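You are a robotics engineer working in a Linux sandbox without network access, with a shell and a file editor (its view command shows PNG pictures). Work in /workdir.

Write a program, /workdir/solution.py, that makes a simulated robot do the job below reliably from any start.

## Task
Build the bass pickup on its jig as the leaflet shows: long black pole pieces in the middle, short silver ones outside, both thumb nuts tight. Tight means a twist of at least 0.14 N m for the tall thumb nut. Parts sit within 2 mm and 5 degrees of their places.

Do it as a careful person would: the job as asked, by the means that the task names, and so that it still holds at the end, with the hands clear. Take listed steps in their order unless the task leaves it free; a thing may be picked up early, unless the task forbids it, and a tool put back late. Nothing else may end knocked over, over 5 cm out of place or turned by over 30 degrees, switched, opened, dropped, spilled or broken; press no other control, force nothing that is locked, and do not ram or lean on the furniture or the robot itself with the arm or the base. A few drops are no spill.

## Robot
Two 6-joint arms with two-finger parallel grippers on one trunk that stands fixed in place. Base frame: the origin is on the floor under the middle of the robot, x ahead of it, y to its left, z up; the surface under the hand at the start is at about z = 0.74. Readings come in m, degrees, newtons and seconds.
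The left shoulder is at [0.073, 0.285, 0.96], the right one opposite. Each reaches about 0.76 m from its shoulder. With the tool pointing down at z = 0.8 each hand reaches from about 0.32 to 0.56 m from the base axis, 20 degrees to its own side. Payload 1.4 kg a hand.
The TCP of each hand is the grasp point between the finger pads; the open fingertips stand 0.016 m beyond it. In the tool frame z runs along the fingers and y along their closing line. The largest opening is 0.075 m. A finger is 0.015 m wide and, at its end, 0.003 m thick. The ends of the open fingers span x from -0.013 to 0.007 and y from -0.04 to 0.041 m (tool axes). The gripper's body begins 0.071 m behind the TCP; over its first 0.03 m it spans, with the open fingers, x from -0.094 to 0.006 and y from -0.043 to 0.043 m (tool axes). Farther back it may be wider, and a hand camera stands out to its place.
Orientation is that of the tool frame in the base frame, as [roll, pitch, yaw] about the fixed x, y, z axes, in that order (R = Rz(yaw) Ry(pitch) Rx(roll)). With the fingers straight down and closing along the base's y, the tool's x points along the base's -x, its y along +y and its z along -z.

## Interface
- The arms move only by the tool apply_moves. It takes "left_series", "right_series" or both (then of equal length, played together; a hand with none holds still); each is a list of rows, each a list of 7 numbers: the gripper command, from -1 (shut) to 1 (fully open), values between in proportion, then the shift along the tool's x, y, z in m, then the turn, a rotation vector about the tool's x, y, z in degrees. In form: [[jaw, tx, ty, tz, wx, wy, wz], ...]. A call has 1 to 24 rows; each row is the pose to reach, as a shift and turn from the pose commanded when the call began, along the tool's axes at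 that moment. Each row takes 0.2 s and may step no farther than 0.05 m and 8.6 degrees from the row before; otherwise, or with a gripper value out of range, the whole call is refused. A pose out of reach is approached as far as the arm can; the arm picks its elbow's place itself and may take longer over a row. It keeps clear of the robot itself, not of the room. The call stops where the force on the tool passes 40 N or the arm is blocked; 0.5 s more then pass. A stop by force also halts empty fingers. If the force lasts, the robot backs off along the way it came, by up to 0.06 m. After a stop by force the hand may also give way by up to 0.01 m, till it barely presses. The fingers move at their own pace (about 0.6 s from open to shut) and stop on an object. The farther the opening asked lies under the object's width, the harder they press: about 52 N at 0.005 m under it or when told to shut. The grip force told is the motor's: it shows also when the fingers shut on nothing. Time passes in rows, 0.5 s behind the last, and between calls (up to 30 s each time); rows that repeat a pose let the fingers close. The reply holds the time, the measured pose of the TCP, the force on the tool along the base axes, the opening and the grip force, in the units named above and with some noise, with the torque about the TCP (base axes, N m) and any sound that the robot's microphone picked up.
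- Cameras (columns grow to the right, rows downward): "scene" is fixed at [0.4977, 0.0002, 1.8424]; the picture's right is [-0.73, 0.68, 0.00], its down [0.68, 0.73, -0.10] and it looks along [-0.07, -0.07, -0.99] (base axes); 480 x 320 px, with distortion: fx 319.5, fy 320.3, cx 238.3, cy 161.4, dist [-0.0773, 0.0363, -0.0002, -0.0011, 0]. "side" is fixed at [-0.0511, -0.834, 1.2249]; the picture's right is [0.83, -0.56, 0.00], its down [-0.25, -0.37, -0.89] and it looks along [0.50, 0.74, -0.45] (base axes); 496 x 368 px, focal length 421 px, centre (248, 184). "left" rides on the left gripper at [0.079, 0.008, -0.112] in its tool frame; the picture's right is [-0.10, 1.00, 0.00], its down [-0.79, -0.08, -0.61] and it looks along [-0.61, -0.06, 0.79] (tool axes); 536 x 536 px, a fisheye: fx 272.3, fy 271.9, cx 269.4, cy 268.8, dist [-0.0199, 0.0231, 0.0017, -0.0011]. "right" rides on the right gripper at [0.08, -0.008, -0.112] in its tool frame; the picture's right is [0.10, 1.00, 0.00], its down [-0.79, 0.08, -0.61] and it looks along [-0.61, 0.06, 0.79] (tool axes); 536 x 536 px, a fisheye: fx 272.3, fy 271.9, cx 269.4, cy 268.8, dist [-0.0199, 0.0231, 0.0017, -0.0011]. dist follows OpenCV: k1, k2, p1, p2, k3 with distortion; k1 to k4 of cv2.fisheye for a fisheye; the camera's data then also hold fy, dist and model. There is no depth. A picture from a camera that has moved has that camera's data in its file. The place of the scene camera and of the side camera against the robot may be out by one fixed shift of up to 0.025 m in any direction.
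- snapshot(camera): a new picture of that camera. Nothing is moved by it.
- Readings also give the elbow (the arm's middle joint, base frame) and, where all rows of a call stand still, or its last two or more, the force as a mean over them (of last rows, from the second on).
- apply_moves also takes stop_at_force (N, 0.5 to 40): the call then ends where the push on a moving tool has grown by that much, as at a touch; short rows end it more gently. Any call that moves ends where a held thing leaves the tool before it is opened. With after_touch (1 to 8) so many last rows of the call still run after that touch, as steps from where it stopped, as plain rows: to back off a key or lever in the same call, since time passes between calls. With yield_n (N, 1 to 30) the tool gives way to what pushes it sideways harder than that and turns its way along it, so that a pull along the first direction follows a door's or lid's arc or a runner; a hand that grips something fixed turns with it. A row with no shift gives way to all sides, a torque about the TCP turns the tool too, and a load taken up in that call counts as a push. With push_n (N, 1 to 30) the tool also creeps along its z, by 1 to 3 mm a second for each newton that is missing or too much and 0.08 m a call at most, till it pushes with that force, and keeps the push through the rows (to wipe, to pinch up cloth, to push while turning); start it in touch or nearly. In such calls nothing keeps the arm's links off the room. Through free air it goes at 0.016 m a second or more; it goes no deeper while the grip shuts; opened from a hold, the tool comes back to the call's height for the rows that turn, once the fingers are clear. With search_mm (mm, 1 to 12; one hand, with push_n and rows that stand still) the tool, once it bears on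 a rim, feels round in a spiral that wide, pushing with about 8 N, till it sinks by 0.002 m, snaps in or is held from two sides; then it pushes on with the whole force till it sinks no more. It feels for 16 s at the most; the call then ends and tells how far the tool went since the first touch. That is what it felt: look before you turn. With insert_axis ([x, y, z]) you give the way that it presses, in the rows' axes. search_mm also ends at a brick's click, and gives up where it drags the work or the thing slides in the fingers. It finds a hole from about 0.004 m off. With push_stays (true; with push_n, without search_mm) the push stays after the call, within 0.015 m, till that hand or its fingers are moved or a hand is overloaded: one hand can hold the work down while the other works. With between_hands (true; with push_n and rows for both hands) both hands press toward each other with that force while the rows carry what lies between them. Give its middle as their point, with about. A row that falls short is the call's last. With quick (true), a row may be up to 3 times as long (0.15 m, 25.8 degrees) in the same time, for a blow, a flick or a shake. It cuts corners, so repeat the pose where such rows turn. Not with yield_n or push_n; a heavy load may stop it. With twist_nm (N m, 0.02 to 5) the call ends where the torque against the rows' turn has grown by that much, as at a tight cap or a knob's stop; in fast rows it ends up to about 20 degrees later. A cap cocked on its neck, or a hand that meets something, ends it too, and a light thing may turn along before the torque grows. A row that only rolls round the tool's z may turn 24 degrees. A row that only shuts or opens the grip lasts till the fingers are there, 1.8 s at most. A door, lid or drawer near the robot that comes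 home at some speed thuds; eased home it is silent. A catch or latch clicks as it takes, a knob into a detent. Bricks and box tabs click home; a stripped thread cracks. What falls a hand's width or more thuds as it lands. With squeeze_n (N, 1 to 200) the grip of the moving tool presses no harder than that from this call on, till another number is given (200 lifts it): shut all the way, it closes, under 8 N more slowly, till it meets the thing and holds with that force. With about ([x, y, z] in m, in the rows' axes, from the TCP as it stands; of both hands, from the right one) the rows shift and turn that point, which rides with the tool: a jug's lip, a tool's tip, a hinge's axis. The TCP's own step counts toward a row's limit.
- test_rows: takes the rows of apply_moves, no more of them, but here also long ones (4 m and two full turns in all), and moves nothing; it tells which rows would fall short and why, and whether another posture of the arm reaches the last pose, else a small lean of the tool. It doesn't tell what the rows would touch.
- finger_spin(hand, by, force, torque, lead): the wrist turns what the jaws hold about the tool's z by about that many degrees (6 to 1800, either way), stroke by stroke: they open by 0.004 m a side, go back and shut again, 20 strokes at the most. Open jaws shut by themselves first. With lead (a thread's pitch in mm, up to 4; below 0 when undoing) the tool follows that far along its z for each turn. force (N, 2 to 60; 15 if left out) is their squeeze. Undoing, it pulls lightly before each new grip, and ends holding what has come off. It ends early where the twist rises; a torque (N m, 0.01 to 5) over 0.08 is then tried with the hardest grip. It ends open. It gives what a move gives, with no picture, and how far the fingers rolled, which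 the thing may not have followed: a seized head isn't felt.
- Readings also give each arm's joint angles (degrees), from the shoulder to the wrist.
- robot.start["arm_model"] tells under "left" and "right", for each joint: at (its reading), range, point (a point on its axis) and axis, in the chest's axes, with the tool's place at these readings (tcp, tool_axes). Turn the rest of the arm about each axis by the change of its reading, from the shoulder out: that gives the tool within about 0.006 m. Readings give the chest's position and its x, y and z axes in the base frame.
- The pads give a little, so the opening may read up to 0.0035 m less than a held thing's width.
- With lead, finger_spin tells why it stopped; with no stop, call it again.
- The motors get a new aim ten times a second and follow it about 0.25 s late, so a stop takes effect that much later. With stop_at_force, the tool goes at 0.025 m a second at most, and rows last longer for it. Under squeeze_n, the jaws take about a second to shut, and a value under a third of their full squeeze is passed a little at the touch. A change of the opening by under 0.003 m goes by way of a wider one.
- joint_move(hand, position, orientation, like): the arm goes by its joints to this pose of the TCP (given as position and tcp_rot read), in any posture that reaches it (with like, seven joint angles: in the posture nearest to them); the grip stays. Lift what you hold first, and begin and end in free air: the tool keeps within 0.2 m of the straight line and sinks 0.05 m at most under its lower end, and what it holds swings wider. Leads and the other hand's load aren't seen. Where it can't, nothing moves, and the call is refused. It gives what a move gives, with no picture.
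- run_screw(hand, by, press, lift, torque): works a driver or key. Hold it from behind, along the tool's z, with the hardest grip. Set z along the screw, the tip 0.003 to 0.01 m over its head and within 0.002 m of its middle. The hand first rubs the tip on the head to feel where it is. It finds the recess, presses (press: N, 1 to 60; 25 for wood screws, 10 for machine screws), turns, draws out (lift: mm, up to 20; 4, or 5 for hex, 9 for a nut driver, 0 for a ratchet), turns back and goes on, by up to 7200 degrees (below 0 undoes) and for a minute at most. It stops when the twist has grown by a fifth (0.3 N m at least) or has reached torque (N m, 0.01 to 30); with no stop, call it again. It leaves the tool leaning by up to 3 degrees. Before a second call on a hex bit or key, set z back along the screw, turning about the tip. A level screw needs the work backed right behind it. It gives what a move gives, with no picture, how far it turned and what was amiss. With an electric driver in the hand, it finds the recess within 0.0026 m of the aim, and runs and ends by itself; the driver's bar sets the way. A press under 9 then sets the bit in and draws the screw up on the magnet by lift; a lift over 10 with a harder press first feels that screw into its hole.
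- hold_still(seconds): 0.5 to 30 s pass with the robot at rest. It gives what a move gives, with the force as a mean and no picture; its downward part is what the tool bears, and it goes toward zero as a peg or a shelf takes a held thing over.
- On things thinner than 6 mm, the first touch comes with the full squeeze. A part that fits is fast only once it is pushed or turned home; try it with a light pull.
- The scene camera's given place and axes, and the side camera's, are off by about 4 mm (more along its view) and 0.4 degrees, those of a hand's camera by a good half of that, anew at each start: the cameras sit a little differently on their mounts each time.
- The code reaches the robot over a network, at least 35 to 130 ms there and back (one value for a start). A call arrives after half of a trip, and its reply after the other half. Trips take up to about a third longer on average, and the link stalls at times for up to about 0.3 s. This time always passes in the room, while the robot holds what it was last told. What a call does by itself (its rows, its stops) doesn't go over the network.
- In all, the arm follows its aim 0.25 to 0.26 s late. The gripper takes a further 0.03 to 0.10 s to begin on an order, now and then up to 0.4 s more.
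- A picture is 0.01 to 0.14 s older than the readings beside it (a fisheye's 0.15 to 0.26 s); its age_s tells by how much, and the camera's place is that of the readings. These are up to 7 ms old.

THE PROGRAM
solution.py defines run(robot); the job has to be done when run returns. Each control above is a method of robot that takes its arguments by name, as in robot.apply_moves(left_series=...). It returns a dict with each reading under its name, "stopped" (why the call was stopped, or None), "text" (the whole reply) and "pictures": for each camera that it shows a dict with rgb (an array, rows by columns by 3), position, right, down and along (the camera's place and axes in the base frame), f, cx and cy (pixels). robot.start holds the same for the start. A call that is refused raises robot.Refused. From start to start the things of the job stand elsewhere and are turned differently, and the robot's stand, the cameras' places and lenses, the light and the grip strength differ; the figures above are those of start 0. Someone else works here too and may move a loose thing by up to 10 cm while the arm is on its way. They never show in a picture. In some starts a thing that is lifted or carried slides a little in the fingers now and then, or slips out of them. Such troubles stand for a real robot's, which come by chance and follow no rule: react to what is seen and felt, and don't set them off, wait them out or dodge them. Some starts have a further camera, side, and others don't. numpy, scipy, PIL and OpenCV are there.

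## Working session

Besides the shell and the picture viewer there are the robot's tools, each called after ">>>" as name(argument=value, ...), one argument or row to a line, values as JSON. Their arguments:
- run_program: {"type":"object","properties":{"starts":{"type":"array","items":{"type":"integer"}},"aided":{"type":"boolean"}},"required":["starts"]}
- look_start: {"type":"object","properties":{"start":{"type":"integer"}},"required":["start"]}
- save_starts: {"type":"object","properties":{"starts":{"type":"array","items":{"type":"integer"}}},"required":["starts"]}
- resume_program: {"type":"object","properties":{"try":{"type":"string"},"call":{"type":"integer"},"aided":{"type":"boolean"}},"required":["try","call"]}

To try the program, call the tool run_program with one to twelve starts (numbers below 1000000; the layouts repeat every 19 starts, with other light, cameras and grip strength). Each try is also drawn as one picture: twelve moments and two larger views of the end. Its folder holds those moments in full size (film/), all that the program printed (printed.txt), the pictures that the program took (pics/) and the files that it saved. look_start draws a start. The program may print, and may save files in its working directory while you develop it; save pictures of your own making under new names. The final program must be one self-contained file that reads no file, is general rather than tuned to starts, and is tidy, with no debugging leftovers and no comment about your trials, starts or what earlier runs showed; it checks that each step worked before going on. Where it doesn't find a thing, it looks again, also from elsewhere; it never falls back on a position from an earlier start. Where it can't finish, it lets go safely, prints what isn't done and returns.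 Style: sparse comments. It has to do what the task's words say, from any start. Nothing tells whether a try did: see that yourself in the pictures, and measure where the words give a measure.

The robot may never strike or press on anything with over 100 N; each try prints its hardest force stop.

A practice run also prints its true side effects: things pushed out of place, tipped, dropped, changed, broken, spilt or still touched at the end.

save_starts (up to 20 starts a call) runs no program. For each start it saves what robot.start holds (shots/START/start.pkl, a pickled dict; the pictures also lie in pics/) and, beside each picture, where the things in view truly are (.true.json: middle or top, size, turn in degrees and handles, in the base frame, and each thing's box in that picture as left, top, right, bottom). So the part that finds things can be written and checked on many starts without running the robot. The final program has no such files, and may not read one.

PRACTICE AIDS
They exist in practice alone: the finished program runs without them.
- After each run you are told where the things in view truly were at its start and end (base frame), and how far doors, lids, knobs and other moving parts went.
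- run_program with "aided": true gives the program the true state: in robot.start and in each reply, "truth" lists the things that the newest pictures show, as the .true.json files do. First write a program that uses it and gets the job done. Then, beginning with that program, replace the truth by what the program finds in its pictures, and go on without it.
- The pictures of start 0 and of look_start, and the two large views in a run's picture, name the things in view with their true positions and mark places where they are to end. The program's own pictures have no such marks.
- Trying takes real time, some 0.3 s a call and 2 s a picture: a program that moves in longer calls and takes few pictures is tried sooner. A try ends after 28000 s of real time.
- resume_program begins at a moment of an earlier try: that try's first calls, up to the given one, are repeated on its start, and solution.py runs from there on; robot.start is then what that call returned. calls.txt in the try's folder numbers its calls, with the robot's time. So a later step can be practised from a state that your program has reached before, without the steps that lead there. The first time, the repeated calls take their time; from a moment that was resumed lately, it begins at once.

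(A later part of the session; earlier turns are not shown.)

>>> run_program(
  starts=[95,97,99,101,103,105,106,107,108,110,112,113],
  aided=false,
)

```text
start 95: the program ran to its end; ended at 1443 s after 882 calls; force stops 0; side effects: none; picture: runs/024_start95/film.png
truly, at the start (base frame, m): pickup base plate middle [0.33, -0.014, 0.757], turned 71.0 degrees; ferrite bar middle [0.607, -0.028, 0.743], turned -126.0 degrees; maple spacer middle [0.462, 0.18, 0.757], turned 3.0 degrees; pickup coil middle [0.328, 0.077, 0.746], turned -64.0 degrees; maple spacer middle [0.466, 0.116, 0.757], turned 3.0 degrees; pickup coil middle [0.464, 0.296, 0.746], turned -90.0 degrees; short pole piece middle [0.405, -0.171, 0.752], turned -15.0 degrees; long pole piece middle [0.44, -0.298, 0.759], turned -69.0 degrees; long pole piece middle [0.461, -0.354, 0.759], turned -69.0 degrees; short pole piece middle [0.45, -0.326, 0.757], turned -69.0 degrees; short pole piece middle [0.472, -0.286, 0.757], turned -69.0 degrees; long pole piece middle [0.461, -0.258, 0.759], turned -69.0 degrees; long pole piece middle [0.482, -0.314, 0.759], turned -69.0 degrees; short pole piece middle [0.493, -0.342, 0.757], turned -69.0 degrees; pickup shell middle [0.69, -0.354, 0.751], turned 54.0 degrees; tall thumb nut middle [0.423, -0.515, 0.754], turned -147.0 degrees
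truly, at the end (base frame, m): pickup base plate middle [0.5, -0.081, 0.769], turned 90.0 degrees; ferrite bar middle [0.499, -0.081, 0.765], turned -90.0 degrees; maple spacer middle [0.5, -0.041, 0.765], turned 90.0 degrees; pickup coil middle [0.484, -0.081, 0.774], turned -90.0 degrees; maple spacer middle [0.5, -0.12, 0.765], turned -90.0 degrees; pickup coil middle [0.516, -0.081, 0.774], turned -90.0 degrees; short pole piece middle [0.515, -0.109, 0.774], turned -90.0 degrees; long pole piece middle [0.516, -0.071, 0.776], turned -136.0 degrees; long pole piece middle [0.484, -0.09, 0.776], turned -136.0 degrees; short pole piece middle [0.483, -0.109, 0.774], turned 79.0 degrees; pickup shell middle [0.5, -0.079, 0.773], turned 90.0 degrees; tall thumb nut middle [0.5, -0.14, 0.78], turned 142.0 degrees; tall thumb nut middle [0.5, -0.02, 0.78], turned 179.0 degrees; pole piece rack middle [0.455, -0.307, 0.746], turned -70.0 degrees
the pickup is built and both nuts are tight

start 97: the program ran to its end; ended at 1564 s after 959 calls; force stops 0; side effects: none; picture: runs/024_start97/film.png
truly, at the start (base frame, m): pickup base plate middle [0.36, 0.251, 0.759], turned -98.0 degrees; ferrite bar middle [0.387, 0.016, 0.743], turned 153.0 degrees; maple spacer middle [0.494, 0.19, 0.757], turned -9.0 degrees; pickup coil middle [0.34, 0.265, 0.746], turned -105.0 degrees; maple spacer middle [0.483, 0.126, 0.757], turned -9.0 degrees; pickup coil middle [0.484, 0.31, 0.746], turned 23.0 degrees; short pole piece middle [0.353, -0.193, 0.757], turned -70.0 degrees; long pole piece middle [0.363, -0.221, 0.759], turned -70.0 degrees; long pole piece middle [0.384, -0.277, 0.759], turned -70.0 degrees; short pole piece middle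 [0.374, -0.249, 0.757], turned -70.0 degrees; short pole piece middle [0.395, -0.209, 0.757], turned -70.0 degrees; long pole piece middle [0.385, -0.181, 0.759], turned -70.0 degrees; long pole piece middle [0.406, -0.237, 0.759], turned -70.0 degrees; short pole piece middle [0.416, -0.265, 0.757], turned -70.0 degrees; pickup shell middle [0.611, -0.241, 0.751], turned -45.0 degrees; tall thumb nut middle [0.46, -0.397, 0.754], turned -59.0 degrees
truly, at the end (base frame, m): pickup base plate middle [0.5, -0.03, 0.769], turned -91.0 degrees; ferrite bar middle [0.5, -0.031, 0.765], turned -91.0 degrees; maple spacer middle [0.5, 0.009, 0.765], turned 89.0 degrees; pickup coil middle [0.484, -0.031, 0.774], turned 89.0 degrees; maple spacer middle [0.499, -0.07, 0.765], turned 89.0 degrees; pickup coil middle [0.516, -0.031, 0.774], turned -91.0 degrees; short pole piece middle [0.516, -0.059, 0.774], turned -147.0 degrees; long pole piece middle [0.484, -0.04, 0.776], turned -121.0 degrees; short pole piece middle [0.484, -0.059, 0.774], turned -135.0 degrees; short pole piece middle [0.516, -0.002, 0.774], turned -124.0 degrees; long pole piece middle [0.516, -0.04, 0.776], turned -105.0 degrees; pickup shell middle [0.499, -0.03, 0.773], turned 90.0 degrees; tall thumb nut middle [0.5, 0.03, 0.78], turned -91.0 degrees; tall thumb nut middle [0.5, -0.09, 0.78], turned 36.0 degrees; pole piece rack middle [0.379, -0.23, 0.746], turned -69.0 degrees
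trying again: stopped in row 11 (left hand): the held thing left the tool
the pickup is built and both nuts are tight

start 99: the program ran to its end; ended at 1447 s after 876 calls; force stops 0; side effects: none; picture: runs/024_start99/film.png
truly, at the start (base frame, m): pickup base plate middle [0.559, -0.023, 0.749], turned 48.0 degrees; ferrite bar middle [0.325, -0.111, 0.743], turned 38.0 degrees; maple spacer middle [0.437, 0.207, 0.757], turned 0.0 degrees; pickup coil middle [0.618, 0.246, 0.746], turned 83.0 degrees; maple spacer middle [0.437, 0.142, 0.757], turned 0.0 degrees; pickup coil middle [0.353, 0.247, 0.746], turned 63.0 degrees; long pole piece middle [0.56, -0.156, 0.759], turned -66.0 degrees; pickup shell middle [0.317, 0.009, 0.751], turned -100.0 degrees; tall thumb nut middle [0.405, -0.4, 0.754], turned -66.0 degrees; tall thumb nut middle [0.45, -0.349, 0.754], turned -12.0 degrees; pickup parts board middle [0.5, 0.175, 0.747], turned -90.0 degrees
truly, at the end (base frame, m): pickup base plate middle [0.451, -0.03, 0.769], turned 90.0 degrees; ferrite bar middle [0.451, -0.031, 0.765], turned 90.0 degrees; maple spacer middle [0.45, -0.07, 0.765], turned 90.0 degrees; pickup coil middle [0.466, -0.03, 0.774], turned 90.0 degrees; maple spacer middle [0.451, 0.009, 0.765], turned 90.0 degrees; pickup coil middle [0.434, -0.03, 0.774], turned -90.0 degrees; short pole piece middle [0.434, -0.002, 0.774], turned -34.0 degrees; long pole piece middle [0.435, -0.02, 0.776], turned -79.0 degrees; long pole piece middle [0.466, -0.02, 0.776], turned -51.0 degrees; short pole piece middle [0.466, -0.002, 0.774], turned -11.0 degrees; short pole piece middle [0.434, -0.058, 0.774], turned 31.0 degrees; long pole piece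 middle [0.434, -0.039, 0.776], turned -47.0 degrees; long pole piece middle [0.466, -0.039, 0.776], turned -34.0 degrees; pickup shell middle [0.45, -0.029, 0.773], turned -90.0 degrees; tall thumb nut middle [0.45, 0.03, 0.78], turned 61.0 degrees; tall thumb nut middle [0.45, -0.09, 0.78], turned -2.0 degrees
the pickup is built and both nuts are tight

start 101: the program ran to its end; ended at 1292 s after 794 calls; force stops 0; side effects: none; picture: runs/024_start101/film.png
truly, at the start (base frame, m): pickup base plate middle [0.337, 0.252, 0.749], turned -39.0 degrees; ferrite bar middle [0.351, 0.084, 0.743], turned 75.0 degrees; maple spacer middle [0.451, 0.329, 0.757], turned 6.0 degrees; pickup coil middle [0.516, 0.427, 0.746], turned 151.0 degrees; maple spacer middle [0.457, 0.264, 0.757], turned 6.0 degrees; pickup coil middle [0.643, 0.476, 0.746], turned 22.0 degrees; short pole piece middle [0.309, -0.024, 0.757], turned -89.0 degrees; long pole piece middle [0.309, -0.054, 0.759], turned -89.0 degrees; long pole piece middle [0.311, -0.114, 0.759], turned -89.0 degrees; short pole piece middle [0.31, -0.084, 0.757], turned -89.0 degrees; short pole piece middle [0.343, -0.053, 0.757], turned -89.0 degrees; long pole piece middle [0.343, -0.023, 0.759], turned -89.0 degrees; long pole piece middle [0.344, -0.083, 0.759], turned -89.0 degrees; short pole piece middle [0.345, -0.113, 0.757], turned -89.0 degrees; pickup shell middle [0.537, -0.174, 0.751], turned -122.0 degrees; tall thumb nut middle [0.291, -0.205, 0.754], turned -128.0 degrees
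truly, at the end (base frame, m): pickup base plate middle [0.449, 0.12, 0.769], turned 90.0 degrees; ferrite bar middle [0.449, 0.121, 0.765], turned 90.0 degrees; maple spacer middle [0.45, 0.16, 0.765], turned -90.0 degrees; pickup coil middle [0.465, 0.12, 0.774], turned 90.0 degrees; maple spacer middle [0.449, 0.081, 0.765], turned 90.0 degrees; pickup coil middle [0.434, 0.121, 0.774], turned -90.0 degrees; short pole piece middle [0.465, 0.092, 0.774], turned -77.0 degrees; long pole piece middle [0.433, 0.111, 0.776], turned 32.0 degrees; long pole piece middle [0.433, 0.13, 0.776], turned -59.0 degrees; short pole piece middle [0.465, 0.148, 0.774], turned -60.0 degrees; short pole piece middle [0.433, 0.092, 0.774], turned -135.0 degrees; long pole piece middle [0.465, 0.111, 0.776], turned -45.0 degrees; long pole piece middle [0.465, 0.13, 0.776], turned -76.0 degrees; short pole piece middle [0.434, 0.149, 0.774], turned 35.0 degrees; pickup shell middle [0.45, 0.121, 0.773], turned -90.0 degrees; tall thumb nut middle [0.45, 0.18, 0.78], turned -115.0 degrees
the pickup is built and both nuts are tight

start 103: the program ran to its end; ended at 851 s after 482 calls; force stops 0; side effects: none; picture: runs/024_start103/film.png
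truly, at the start (base frame, m): pickup base plate middle [0.311, 0.167, 0.749], turned 93.0 degrees; ferrite bar middle [0.621, 0.228, 0.757], turned 144.0 degrees; maple spacer middle [0.529, 0.227, 0.757], turned 2.0 degrees; pickup coil middle [0.343, 0.096, 0.746], turned 39.0 degrees; maple spacer middle [0.531, 0.162, 0.757], turned 2.0 degrees; pickup coil middle [0.74, 0.236, 0.746], turned 84.0 degrees; short pole piece middle [0.485, -0.224, 0.757], turned -55.0 degrees; long pole piece middle [0.502, -0.249, 0.759], turned -55.0 degrees; long pole piece middle [0.536, -0.298, 0.759], turned -55.0 degrees; short pole piece middle [0.519, -0.273, 0.757], turned -55.0 degrees; short pole piece middle [0.53, -0.229, 0.757], turned -55.0 degrees; long pole piece middle [0.675, -0.022, 0.754], turned -24.0 degrees; long pole piece middle [0.547, -0.254, 0.759], turned -55.0 degrees; short pole piece middle [0.564, -0.279, 0.757], turned -55.0 degrees; pickup shell middle [0.395, -0.105, 0.751], turned -179.0 degrees; tall thumb nut middle [0.623, -0.305, 0.754], turned 143.0 degrees
truly, at the end (base frame, m): pickup base plate middle [0.55, -0.03, 0.769], turned 90.0 degrees; ferrite bar middle [0.55, -0.029, 0.765], turned 90.0 degrees; maple spacer middle [0.55, 0.01, 0.765], turned 90.0 degrees; pickup coil middle [0.566, -0.03, 0.774], turned 90.0 degrees; maple spacer middle [0.55, -0.07, 0.765], turned 90.0 degrees; pickup coil middle [0.535, -0.03, 0.774], turned -90.0 degrees; short pole piece middle [0.482, -0.223, 0.757], turned -56.0 degrees; long pole piece middle [0.535, -0.04, 0.776], turned -90.0 degrees; long pole piece middle [0.566, -0.04, 0.776], turned -78.0 degrees; short pole piece middle [0.516, -0.273, 0.757], turned -56.0 degrees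; short pole piece middle [0.527, -0.229, 0.757], turned -56.0 degrees; long pole piece middle [0.675, -0.022, 0.754], turned -24.0 degrees; long pole piece middle [0.566, -0.021, 0.776], turned -88.0 degrees; short pole piece middle [0.561, -0.278, 0.757], turned -56.0 degrees; pickup shell middle [0.395, -0.105, 0.751], turned -179.0 degrees; tall thumb nut middle [0.623, -0.305, 0.754], turned 143.0 degrees
trying again: stopped in row 18 (right hand): the arm was blocked (arm near the robot's body)
trying again: a pose is out of reach
trying again: a pose is out of reach
trying again: stopped in row 3 (right hand): the arm was blocked (arm near the robot's body)
trying again: a pose is out of reach
trying again: a pose is out of reach
trying again: a pose is out of reach
trying again: a pose is out of reach
trying again: a pose is out of reach
solution.py", line 2397, in fill
    i = [k for k, x in enumerate(SEATS) if x is seat][0]; checkpoint(job, i); _fill(job, seat); trace('DONE', i, seat.kind, round(job.arms[0].reply['time_s']), round(time.time() - T0))
                                                                              ~~~~~^^^^^^^^^^^
  File "solution.py", line 2263, in fill
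    trace("MISHAP", mishap)
    ~~~~~^^^^^^^^^^^^^^^^^^
  File "solution.py", line 2347, in trace
    if LIMIT[0] < 0: raise SystemError('too many mishaps')
                     ^^^^^^^^^^^^^^^^^^^^^^^^^^^^^^^^^^^^^
SystemError: too many mishaps

start 105: the program ran to its end; ended at 1561 s after 942 calls; force stops 0; side effects: none; picture: runs/024_start105/film.png
truly, at the start (base frame, m): pickup base plate middle [0.368, -0.003, 0.762], turned 148.0 degrees; ferrite bar middle [0.371, 0.289, 0.743], turned -123.0 degrees; maple spacer middle [0.515, 0.285, 0.757], turned 6.0 degrees; pickup coil middle [0.341, -0.009, 0.747], turned -147.0 degrees; maple spacer middle [0.522, 0.22, 0.757], turned 6.0 degrees; pickup coil middle [0.639, 0.048, 0.746], turned 24.0 degrees; short pole piece middle [0.412, -0.144, 0.757], turned -98.0 degrees; long pole piece middle [0.408, -0.173, 0.759], turned -98.0 degrees; long pole piece middle [0.4, -0.233, 0.759], turned -98.0 degrees; short pole piece middle [0.404, -0.203, 0.757], turned -98.0 degrees; short pole piece middle [0.442, -0.178, 0.757], turned -98.0 degrees; long pole piece middle [0.446, -0.148, 0.759], turned -98.0 degrees; long pole piece middle [0.438, -0.208, 0.759], turned -98.0 degrees; short pole piece middle [0.434, -0.237, 0.757], turned -98.0 degrees; pickup shell middle [0.57, -0.156, 0.751], turned -107.0 degrees; tall thumb nut middle [0.431, -0.325, 0.754], turned -138.0 degrees
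truly, at the end (base frame, m): pickup base plate middle [0.5, 0.02, 0.769], turned 90.0 degrees; ferrite bar middle [0.5, 0.021, 0.765], turned 90.0 degrees; maple spacer middle [0.5, 0.06, 0.765], turned 90.0 degrees; pickup coil middle [0.484, 0.02, 0.774], turned -90.0 degrees; maple spacer middle [0.5, -0.02, 0.765], turned 90.0 degrees; pickup coil middle [0.516, 0.02, 0.774], turned -90.0 degrees; short pole piece middle [0.484, -0.009, 0.774], turned -135.0 degrees; long pole piece middle [0.484, 0.01, 0.776], turned -79.0 degrees; long pole piece middle [0.484, 0.029, 0.776], turned -134.0 degrees; short pole piece middle [0.516, -0.009, 0.774], turned -168.0 degrees; short pole piece middle [0.516, 0.048, 0.774], turned -147.0 degrees; long pole piece middle [0.516, 0.01, 0.776], turned -92.0 degrees; long pole piece middle [0.516, 0.029, 0.776], turned -59.0 degrees; short pole piece middle [0.484, 0.048, 0.774], turned 31.0 degrees; pickup shell middle [0.5, 0.019, 0.773], turned -90.0 degrees; tall thumb nut middle [0.5, 0.08, 0.78], turned 69.0 degrees
trying again: stopped in row 4 (left hand): the held thing left the tool
the pickup is built and both nuts are tight

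start 106: the program ran to its end; ended at 1647 s after 975 calls; force stops 0; side effects: none; picture: runs/024_start106/film.png
truly, at the start (base frame, m): pickup base plate middle [0.533, 0.456, 0.749], turned 113.0 degrees; ferrite bar middle [0.65, -0.083, 0.743], turned -89.0 degrees; maple spacer middle [0.594, 0.245, 0.757], turned 3.0 degrees; pickup coil middle [0.398, 0.168, 0.746], turned 78.0 degrees; maple spacer middle [0.597, 0.18, 0.757], turned 3.0 degrees; pickup coil middle [0.572, 0.065, 0.746], turned -113.0 degrees; short pole piece middle [0.364, -0.11, 0.757], turned -95.0 degrees; long pole piece middle [0.361, -0.139, 0.759], turned -95.0 degrees; long pole piece middle [0.356, -0.199, 0.759], turned -95.0 degrees; short pole piece middle [0.358, -0.169, 0.757], turned -95.0 degrees; short pole piece middle [0.395, -0.142, 0.757], turned -95.0 degrees; long pole piece middle [0.419, 0.005, 0.754], turned -9.0 degrees; long pole piece middle [0.392, -0.172, 0.759], turned -95.0 degrees; short pole piece middle [0.39, -0.202, 0.757], turned -95.0 degrees; pickup shell middle [0.602, -0.234, 0.751], turned -75.0 degrees; tall thumb nut middle [0.42, -0.339, 0.754], turned 50.0 degrees
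truly, at the end (base frame, m): pickup base plate middle [0.5, 0.02, 0.769], turned 90.0 degrees; ferrite bar middle [0.5, 0.019, 0.765], turned -90.0 degrees; maple spacer middle [0.501, 0.059, 0.765], turned -90.0 degrees; pickup coil middle [0.516, 0.02, 0.774], turned -90.0 degrees; maple spacer middle [0.5, -0.02, 0.765], turned -90.0 degrees; pickup coil middle [0.484, 0.02, 0.774], turned 90.0 degrees; short pole piece middle [0.516, -0.009, 0.774], turned 179.0 degrees; long pole piece middle [0.516, 0.029, 0.776], turned -92.0 degrees; long pole piece middle [0.484, 0.01, 0.776], turned -169.0 degrees; short pole piece middle [0.516, 0.048, 0.774], turned -77.0 degrees; short pole piece middle [0.484, -0.009, 0.774], turned 179.0 degrees; long pole piece middle [0.516, 0.01, 0.776], turned -53.0 degrees; long pole piece middle [0.484, 0.029, 0.776], turned -150.0 degrees; short pole piece middle [0.484, 0.048, 0.774], turned -147.0 degrees; pickup shell middle [0.499, 0.02, 0.773], turned 90.0 degrees; tall thumb nut middle [0.5, -0.04, 0.78], turned 87.0 degrees
trying again: the coil has moved
the pickup is built and both nuts are tight

start 107: the program ran to its end; ended at 1392 s after 828 calls; force stops 0; side effects: none; picture: runs/024_start107/film.png
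truly, at the start (base frame, m): pickup base plate middle [0.575, 0.326, 0.749], turned 100.0 degrees; ferrite bar middle [0.333, 0.341, 0.743], turned -16.0 degrees; maple spacer middle [0.423, 0.196, 0.757], turned 2.0 degrees; pickup coil middle [0.314, 0.028, 0.746], turned -101.0 degrees; maple spacer middle [0.425, 0.131, 0.757], turned 2.0 degrees; pickup coil middle [0.293, 0.205, 0.746], turned -128.0 degrees; short pole piece middle [0.502, -0.205, 0.757], turned -60.0 degrees; long pole piece middle [0.517, -0.231, 0.759], turned -60.0 degrees; long pole piece middle [0.547, -0.283, 0.759], turned -60.0 degrees; short pole piece middle [0.532, -0.257, 0.757], turned -60.0 degrees; short pole piece middle [0.546, -0.214, 0.757], turned -60.0 degrees; long pole piece middle [0.531, -0.188, 0.759], turned -60.0 degrees; long pole piece middle [0.561, -0.24, 0.759], turned -60.0 degrees; short pole piece middle [0.576, -0.266, 0.757], turned -60.0 degrees; pickup shell middle [0.337, -0.191, 0.751], turned -128.0 degrees; tall thumb nut middle [0.443, -0.355, 0.754], turned -5.0 degrees
truly, at the end (base frame, m): pickup base plate middle [0.45, -0.03, 0.769], turned 90.0 degrees; ferrite bar middle [0.45, -0.028, 0.765], turned -90.0 degrees; maple spacer middle [0.45, 0.01, 0.765], turned 90.0 degrees; pickup coil middle [0.465, -0.03, 0.774], turned -90.0 degrees; maple spacer middle [0.45, -0.069, 0.765], turned 90.0 degrees; pickup coil middle [0.434, -0.03, 0.774], turned -90.0 degrees; short pole piece middle [0.466, -0.058, 0.774], turned -58.0 degrees; long pole piece middle [0.466, -0.039, 0.776], turned -76.0 degrees; long pole piece middle [0.466, -0.02, 0.776], turned 0.0 degrees; short pole piece middle [0.434, -0.058, 0.774], turned -12.0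 degrees; short pole piece middle [0.466, -0.001, 0.774], turned -15.0 degrees; long pole piece middle [0.434, -0.039, 0.776], turned -79.0 degrees; long pole piece middle [0.434, -0.02, 0.776], turned 0.0 degrees; short pole piece middle [0.434, -0.001, 0.774], turned -13.0 degrees; pickup shell middle [0.45, -0.029, 0.773], turned -90.0 degrees; tall thumb nut middle [0.45, 0.03, 0.78], turned -12.0 degrees
the pickup is built and both nuts are tight

start 108: the program ran to its end; ended at 1525 s after 961 calls; force stops 0; side effects: pu nut is still touched; picture: runs/024_start108/film.png
truly, at the start (base frame, m): pickup base plate middle [0.408, 0.235, 0.749], turned -95.0 degrees; ferrite bar middle [0.616, -0.017, 0.743], turned -9.0 degrees; maple spacer middle [0.515, 0.309, 0.757], turned 0.0 degrees; pickup coil middle [0.653, 0.389, 0.746], turned 156.0 degrees; maple spacer middle [0.515, 0.244, 0.757], turned 0.0 degrees; pickup coil middle [0.382, 0.476, 0.746], turned -47.0 degrees; short pole piece middle [0.414, -0.134, 0.757], turned -62.0 degrees; long pole piece middle [0.428, -0.16, 0.759], turned -62.0 degrees; long pole piece middle [0.457, -0.213, 0.759], turned -62.0 degrees; short pole piece middle [0.443, -0.187, 0.757], turned -62.0 degrees; short pole piece middle [0.458, -0.144, 0.757], turned -62.0 degrees; long pole piece middle [0.444, -0.118, 0.759], turned -62.0 degrees; long pole piece middle [0.473, -0.17, 0.759], turned -62.0 degrees; short pole piece middle [0.487, -0.197, 0.757], turned -62.0 degrees; pickup shell middle [0.461, -0.321, 0.751], turned 158.0 degrees; tall thumb nut middle [0.364, -0.227, 0.754], turned -53.0 degrees
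truly, at the end (base frame, m): pickup base plate middle [0.5, 0.07, 0.769], turned -90.0 degrees; ferrite bar middle [0.5, 0.069, 0.765], turned -90.0 degrees; maple spacer middle [0.5, 0.03, 0.765], turned -90.0 degrees; pickup coil middle [0.484, 0.07, 0.774], turned 90.0 degrees; maple spacer middle [0.501, 0.109, 0.765], turned 90.0 degrees; pickup coil middle [0.516, 0.07, 0.774], turned -90.0 degrees; short pole piece middle [0.484, 0.041, 0.774], turned -135.0 degrees; long pole piece middle [0.484, 0.06, 0.776], turned -147.0 degrees; long pole piece middle [0.516, 0.06, 0.776], turned -124.0 degrees; short pole piece middle [0.516, 0.041, 0.774], turned -11.0 degrees; short pole piece middle [0.516, 0.098, 0.774], turned -56.0 degrees; long pole piece middle [0.516, 0.079, 0.776], turned -57.0 degrees; long pole piece middle [0.484, 0.079, 0.776], turned -102.0 degrees; short pole piece middle [0.484, 0.098, 0.774], turned 11.0 degrees; pickup shell middle [0.5, 0.071, 0.773], turned -90.0 degrees; tall thumb nut middle [0.5, 0.01, 0.78], turned -55.0 degrees
trying again: the short pole has swung in the fingers
rows, kick, goal, goal])
    ~~~~~~~~~^^^^^^^^^^^^^^^^^^^^^^^^^^^
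  File "solution.py", line 952, in play
    stopped = self.send(rows, opening, **options)
  File "solution.py", line 944, in send
    stopped = self.call([[self.jaw(), *map(float, move)] for move in moves], **options)
  File "solution.py", line 899, in call
    reply = self.robot.apply_moves(**{self.name + "_series": series}, **options)
  File "solution.py", line 2310, in call
    if time.time() - T0 > LIMIT[1]: raise SystemError('too long')
                                    ^^^^^^^^^^^^^^^^^^^^^^^^^^^^^
SystemError: too long

start 110: the program ran to its end; ended at 1447 s after 862 calls; force stops 0; side effects: none; picture: runs/024_start110/film.png
truly, at the start (base frame, m): pickup base plate middle [0.569, 0.419, 0.749], turned -125.0 degrees; ferrite bar middle [0.311, 0.045, 0.743], turned 129.0 degrees; maple spacer middle [0.492, 0.238, 0.757], turned 20.0 degrees; pickup coil middle [0.382, 0.21, 0.746], turned 33.0 degrees; maple spacer middle [0.514, 0.177, 0.757], turned 20.0 degrees; pickup coil middle [0.424, 0.391, 0.746], turned 124.0 degrees; short pole piece middle [0.33, -0.041, 0.757], turned -112.0 degrees; long pole piece middle [0.318, -0.069, 0.759], turned -112.0 degrees; long pole piece middle [0.295, -0.124, 0.759], turned -112.0 degrees; short pole piece middle [0.307, -0.097, 0.757], turned -112.0 degrees; short pole piece middle [0.35, -0.082, 0.757], turned -112.0 degrees; long pole piece middle [0.361, -0.054, 0.759], turned -112.0 degrees; long pole piece middle [0.338, -0.11, 0.759], turned -112.0 degrees; short pole piece middle [0.306, -0.165, 0.745], turned -20.0 degrees; pickup shell middle [0.585, -0.098, 0.751], turned -146.0 degrees; tall thumb nut middle [0.474, -0.314, 0.754], turned 66.0 degrees
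truly, at the end (base frame, m): pickup base plate middle [0.45, 0.02, 0.769], turned 90.0 degrees; ferrite bar middle [0.449, 0.022, 0.765], turned 90.0 degrees; maple spacer middle [0.45, 0.06, 0.765], turned 90.0 degrees; pickup coil middle [0.466, 0.02, 0.774], turned -90.0 degrees; maple spacer middle [0.45, -0.019, 0.765], turned 90.0 degrees; pickup coil middle [0.434, 0.021, 0.774], turned 90.0 degrees; short pole piece middle [0.466, 0.049, 0.774], turned -56.0 degrees; long pole piece middle [0.434, 0.011, 0.776], turned -79.0 degrees; long pole piece middle [0.466, 0.03, 0.776], turned -78.0 degrees; short pole piece middle [0.433, -0.008, 0.774], turned -134.0 degrees; short pole piece middle [0.465, -0.008, 0.774], turned -12.0 degrees; long pole piece middle [0.466, 0.011, 0.776], turned -44.0 degrees; long pole piece middle [0.433, 0.03, 0.776], turned -105.0 degrees; short pole piece middle [0.434, 0.049, 0.774], turned -133.0 degrees; pickup shell middle [0.449, 0.02, 0.773], turned -90.0 degrees; tall thumb nut middle [0.45, -0.04, 0.78], turned 91.0 degrees
the pickup is built and both nuts are tight

start 112: the program ran to its end; ended at 1410 s after 875 calls; force stops 0; side effects: none; picture: runs/024_start112/film.png
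truly, at the start (base frame, m): pickup base plate middle [0.599, 0.046, 0.753], turned -93.0 degrees; ferrite bar middle [0.559, -0.11, 0.743], turned 56.0 degrees; maple spacer middle [0.437, 0.157, 0.757], turned 0.0 degrees; pickup coil middle [0.267, 0.072, 0.746], turned -172.0 degrees; maple spacer middle [0.437, 0.092, 0.757], turned 0.0 degrees; pickup coil middle [0.412, 0.238, 0.746], turned -8.0 degrees; short pole piece middle [0.344, -0.177, 0.757], turned -63.0 degrees; long pole piece middle [0.357, -0.204, 0.759], turned -63.0 degrees; long pole piece middle [0.385, -0.257, 0.759], turned -63.0 degrees; short pole piece middle [0.371, -0.231, 0.757], turned -63.0 degrees; short pole piece middle [0.388, -0.188, 0.757], turned -63.0 degrees; long pole piece middle [0.374, -0.162, 0.759], turned -63.0 degrees; long pole piece middle [0.401, -0.215, 0.759], turned -63.0 degrees; short pole piece middle [0.415, -0.242, 0.757], turned -63.0 degrees; pickup shell middle [0.565, -0.391, 0.751], turned -69.0 degrees; tall thumb nut middle [0.269, -0.404, 0.754], turned -151.0 degrees
truly, at the end (base frame, m): pickup base plate middle [0.45, -0.08, 0.769], turned 90.0 degrees; ferrite bar middle [0.45, -0.081, 0.765], turned 90.0 degrees; maple spacer middle [0.45, -0.04, 0.765], turned 90.0 degrees; pickup coil middle [0.465, -0.08, 0.774], turned 90.0 degrees; maple spacer middle [0.45, -0.12, 0.765], turned -90.0 degrees; pickup coil middle [0.434, -0.08, 0.774], turned -90.0 degrees; short pole piece middle [0.466, -0.108, 0.774], turned -120.0 degrees; long pole piece middle [0.466, -0.07, 0.776], turned -135.0 degrees; long pole piece middle [0.466, -0.089, 0.776], turned -120.0 degrees; short pole piece middle [0.434, -0.052, 0.774], turned -55.0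 degrees; short pole piece middle [0.434, -0.108, 0.774], turned 58.0 degrees; long pole piece middle [0.434, -0.071, 0.776], turned -76.0 degrees; long pole piece middle [0.434, -0.09, 0.776], turned -120.0 degrees; short pole piece middle [0.466, -0.051, 0.774], turned -105.0 degrees; pickup shell middle [0.45, -0.079, 0.773], turned 90.0 degrees; tall thumb nut middle [0.45, -0.14, 0.78], turned -148.0 degrees
the pickup is built and both nuts are tight

start 113: the program ran to its end; ended at 1502 s after 887 calls; force stops 0; side effects: none; picture: runs/024_start113/film.png
truly, at the start (base frame, m): pickup base plate middle [0.546, 0.345, 0.749], turned 88.0 degrees; ferrite bar middle [0.32, -0.051, 0.743], turned -34.0 degrees; maple spacer middle [0.372, 0.179, 0.757], turned 5.0 degrees; pickup coil middle [0.337, 0.299, 0.746], turned 178.0 degrees; maple spacer middle [0.377, 0.114, 0.757], turned 5.0 degrees; pickup coil middle [0.251, 0.13, 0.746], turned 3.0 degrees; short pole piece middle [0.341, -0.254, 0.757], turned -92.0 degrees; long pole piece middle [0.34, -0.284, 0.759], turned -92.0 degrees; long pole piece middle [0.338, -0.344, 0.759], turned -92.0 degrees; short pole piece middle [0.339, -0.314, 0.757], turned -92.0 degrees; short pole piece middle [0.374, -0.286, 0.757], turned -92.0 degrees; long pole piece middle [0.375, -0.256, 0.759], turned -92.0 degrees; long pole piece middle [0.373, -0.316, 0.759], turned -92.0 degrees; short pole piece middle [0.372, -0.346, 0.757], turned -92.0 degrees; pickup shell middle [0.564, -0.228, 0.751], turned -51.0 degrees; tall thumb nut middle [0.623, -0.504, 0.754], turned 137.0 degrees
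truly, at the end (base frame, m): pickup base plate middle [0.449, -0.08, 0.769], turned -90.0 degrees; ferrite bar middle [0.449, -0.081, 0.765], turned -90.0 degrees; maple spacer middle [0.449, -0.12, 0.765], turned -90.0 degrees; pickup coil middle [0.465, -0.081, 0.774], turned 90.0 degrees; maple spacer middle [0.45, -0.041, 0.765], turned -90.0 degrees; pickup coil middle [0.434, -0.081, 0.774], turned -90.0 degrees; short pole piece middle [0.434, -0.052, 0.774], turned 121.0 degrees; long pole piece middle [0.433, -0.071, 0.776], turned 169.0 degrees; short pole piece middle [0.465, -0.052, 0.774], turned 104.0 degrees; short pole piece middle [0.433, -0.109, 0.774], turned 123.0 degrees; long pole piece middle [0.433, -0.09, 0.776], turned 166.0 degrees; short pole piece middle [0.465, -0.109, 0.774], turned -32.0 degrees; pickup shell middle [0.449, -0.08, 0.773], turned 90.0 degrees; tall thumb nut middle [0.45, -0.02, 0.78], turned -170.0 degrees; tall thumb nut middle [0.45, -0.14, 0.78], turned -164.0 degrees; pole piece rack middle [0.351, -0.3, 0.746], turned -93.0 degrees
trying again: no long pole can be taken
trying again: no long pole can be taken
trying again: no long pole can be taken
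the pickup is built and both nuts are tight
```

```bash
cd /workdir; ls; wc -l src/*.py; ls runs | tail -15; tail -c 6000 runs/024_start103/dbg.txt
```

```text
__pycache__
dev
kin_check.py
mont.py
pics
runs
shots
solution.py
src
src_021
src_023
src_024
src_old
start0
tab.py
v
   106 src/a_geom.py
   206 src/b_shape.py
   252 src/c_view.py
   190 src/d_world.py
   305 src/e_arm.py
   287 src/f_plan.py
   237 src/g_find.py
   174 src/h_job.py
   534 src/i_job.py
  2291 total
023_start7
023_start8
023_start9
024_start101
024_start103
024_start105
024_start106
024_start107
024_start108
024_start110
024_start112
024_start113
024_start95
024_start97
024_start99
cked (arm near the robot's body)
 456 way long pole(212,-338,4.7,90,90.0) <right w10@0 p55 y0 o24 c1.5> <right w10@0 p55 y105 o24 c2.0> (array([ 0.26, -0.15]), np.float64(0.0))
 457   ! apply_moves None ["right hand out of reach, approached as far as the arm can: row 1 (row 1: the arm would meet the robot's body; short by 0.005 m and 2.0 degrees)", 'stops so far: 1']
 458   ! joint_move None ['stops so far: 1']
 458 MISHAP a pose is out of reach
 458 way long pole(212,-338,4.7,90,90.0) <right w10@0 p90 y-15 o18 c2.3> <right w10@0 p90 y0 o24 c0.0> (array([ 0.25, -0.34]), np.float64(59.99999999999999))
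 459   ! apply_moves None ['stops so far: 1']
 460   ! joint_move None ['stops so far: 1']
 462    see 461 r longpole:0.30(1.3,0.0)
 462   ! apply_moves None ["right hand out of reach, approached as far as the arm can: row 1 (row 1: the arm would meet the robot's body; short by 0.007 m and 1.0 degrees)", 'stops so far: 1']
 463   ! joint_move None ['stops so far: 1']
 463 MISHAP a pose is out of reach
 464   ! apply_moves None ['stops so far: 1']
 464 way long pole(212,-338,4.7,180,90.0) <right w10@0 p75 y0 o16 c3.8> <right w10@0 p75 y0 o24 c0.1> (array([ 0.26, -0.34]), np.float64(90.0))
 465   ! apply_moves stopped in row 3 (right hand): the arm was blocked (arm near the robot's body); the commanded pose is now the measured one ['stops so far: 2', "stopped in row 3 (right hand): the arm was blocked (arm near the robot's body); the commanded pose is now the measured one"]
 466   ! joint_move None ['stops so far: 2']
 466 MISHAP stopped in row 3 (right hand): the arm was blocked (arm near the robot's body)
 466 way long pole(212,-365,4.7,180,90.0) <right w10@0 p75 y0 o16 c3.8> <right w10@0 p75 y0 o24 c0.1> (array([ 0.26, -0.34]), np.float64(90.0))
 467   ! apply_moves None ["right hand out of reach, approached as far as the arm can: row 1 (row 1: the arm would meet the robot's body; short by 0.005 m and 4.0 degrees)", 'stops so far: 2']
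 468   ! joint_move None ['stops so far: 2']
 468 MISHAP a pose is out of reach
 468 way long pole(212,-365,4.7,180,90.0) <right w10@0 p55 y-15 o24 c4.0> <right w10@0 p55 y90 o24 c2.0> (array([ 0.26, -0.17]), np.float64(0.0))
 469   ! apply_moves None ["right hand out of reach, approached as far as the arm can: row 1 (row 1: the arm would meet the robot's body; short by 0.006 m and 6.0 degrees)", 'stops so far: 2']
 469 MISHAP a pose is out of reach
 469 way long pole(212,-338,4.7,-89,90.0) <right w10@0 p55 y0 o24 c6.4> <right w10@0 p55 y90 o24 c2.0> (array([ 0.26, -0.17]), np.float64(0.0))
 470   ! apply_moves None ["right hand out of reach, approached as far as the arm can: row 1 (row 1: the arm would meet the robot's body; short by 0.006 m and 7.0 degrees)", 'stops so far: 2']
 470 MISHAP a pose is out of reach
 470 way long pole(212,-338,4.7,-89,90.0) <right w10@0 p60 y15 o16 c4.1> <right w10@0 p60 y0 o24 c1.0> (array([ 0.26, -0.3 ]), np.float64(90.0))
 471   ! apply_moves None ["right hand out of reach, approached as far as the arm can: row 1 (row 1: the arm would meet the robot's body; short by 0.006 m and 6.0 degrees)", 'stops so far: 2']
 472   ! joint_move None ['stops so far: 2']
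 472 MISHAP a pose is out of reach
 472 way long pole(212,-338,4.7,-0,90.0) <right w10@0 p-75 y150 o16 c5.5> <right w10@0 p-75 y180 o24 c0.1> (array([ 0.26, -0.3 ]), np.float64(90.0))
 473   ! apply_moves None ["right hand out of reach, approached as far as the arm can: row 1 (row 1: the arm would meet the robot's body; short by 0.009 m and 7.0 degrees)", 'stops so far: 2']
 473 MISHAP a pose is out of reach
 473 Traceback (most recent call last):
  File "solution.py", line 2260, in fill
    self.advance(seat)
    ~~~~~~~~~~~~^^^^^^
  File "solution.py", line 2204, in advance
    return self.move(thing, way, via)
           ~~~~~~~~~^^^^^^^^^^^^^^^^^
  File "solution.py", line 2225, in move
    self.pick(thing, way.take)
    ~~~~~~~~~^^^^^^^^^^^^^^^^^
  File "solution.py", line 1836, in pick
    self.approach(thing, grip)
    ~~~~~~~~~~~~~^^^^^^^^^^^^^
  File "solution.py", line 1817, in approach
    self.arrive(arm, self.over(arm, tool(55), 0), opening=0.075)
    ~~~~~~~~~~~^^^^^^^^^^^^^^^^^^^^^^^^^^^^^^^^^^^^^^^^^^^^^^^^^
  File "solution.py", line 1625, in arrive
    self.travel(arm, T, opening)
    ~~~~~~~~~~~^^^^^^^^^^^^^^^^^
  File "solution.py", line 1621, in travel
    self.cross(arm, T, opening)
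    ~~~~~~~~~~^^^^^^^^^^^^^^^^^
  File "solution.py", line 1636, in cross
    arm.go(start, *map(high, between), end, T, opening=opening, free=True)
    ~~~~~~^^^^^^^^^^^^^^^^^^^^^^^^^^^^^^^^^^^^^^^^^^^^^^^^^^^^^^^^^^^^^^^^
  File "solution.py", line 2379, in go
    _go(s, *frames, **k); logline('go', CALLS[0], s.side, k.get('speed', 1), q, s.sent - q, d, s.q - q, last)
    ~~~^^^^^^^^^^^^^^^^^
  File "solution.py", line 983, in go
    self.play([*self.steps(goals), lead, lead, goals[-1]], opening)
    ~~~~~~~~~^^^^^^^^^^^^^^^^^^^^^^^^^^^^^^^^^^^^^^^^^^^^^^^^^^^^^^
  File "solution.py", line 954, in play
    raise Mishap(stopped.split(";")[0])
<run_path>.Mishap: a pose is out of reach

During handling of the above exception, another exception occurred:

Traceback (most recent call last):
  File "solution.py", line 2390, in run
    try: f(Spy(robot))
         ~^^^^^^^^^^^^
  File "solution.py", line 2286, in run
    job.fill(seat)
    ~~~~~~~~^^^^^^
  File "solution.py", line 2397, in fill
    i = [k for k, x in enumerate(SEATS) if x is seat][0]; checkpoint(job, i); _fill(job, seat); trace('DONE', i, seat.kind, round(job.arms[0].reply['time_s']), round(time.time() - T0))
                                                                              ~~~~~^^^^^^^^^^^
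  File "solution.py", line 2263, in fill
    trace("MISHAP", mishap)
    ~~~~~^^^^^^^^^^^^^^^^^^
  File "solution.py", line 2347, in trace
    if LIMIT[0] < 0: raise SystemError('too many mishaps')
                     ^^^^^^^^^^^^^^^^^^^^^^^^^^^^^^^^^^^^^
SystemError: too many mishaps

 473 cpu 308.36 real 1899.71
```

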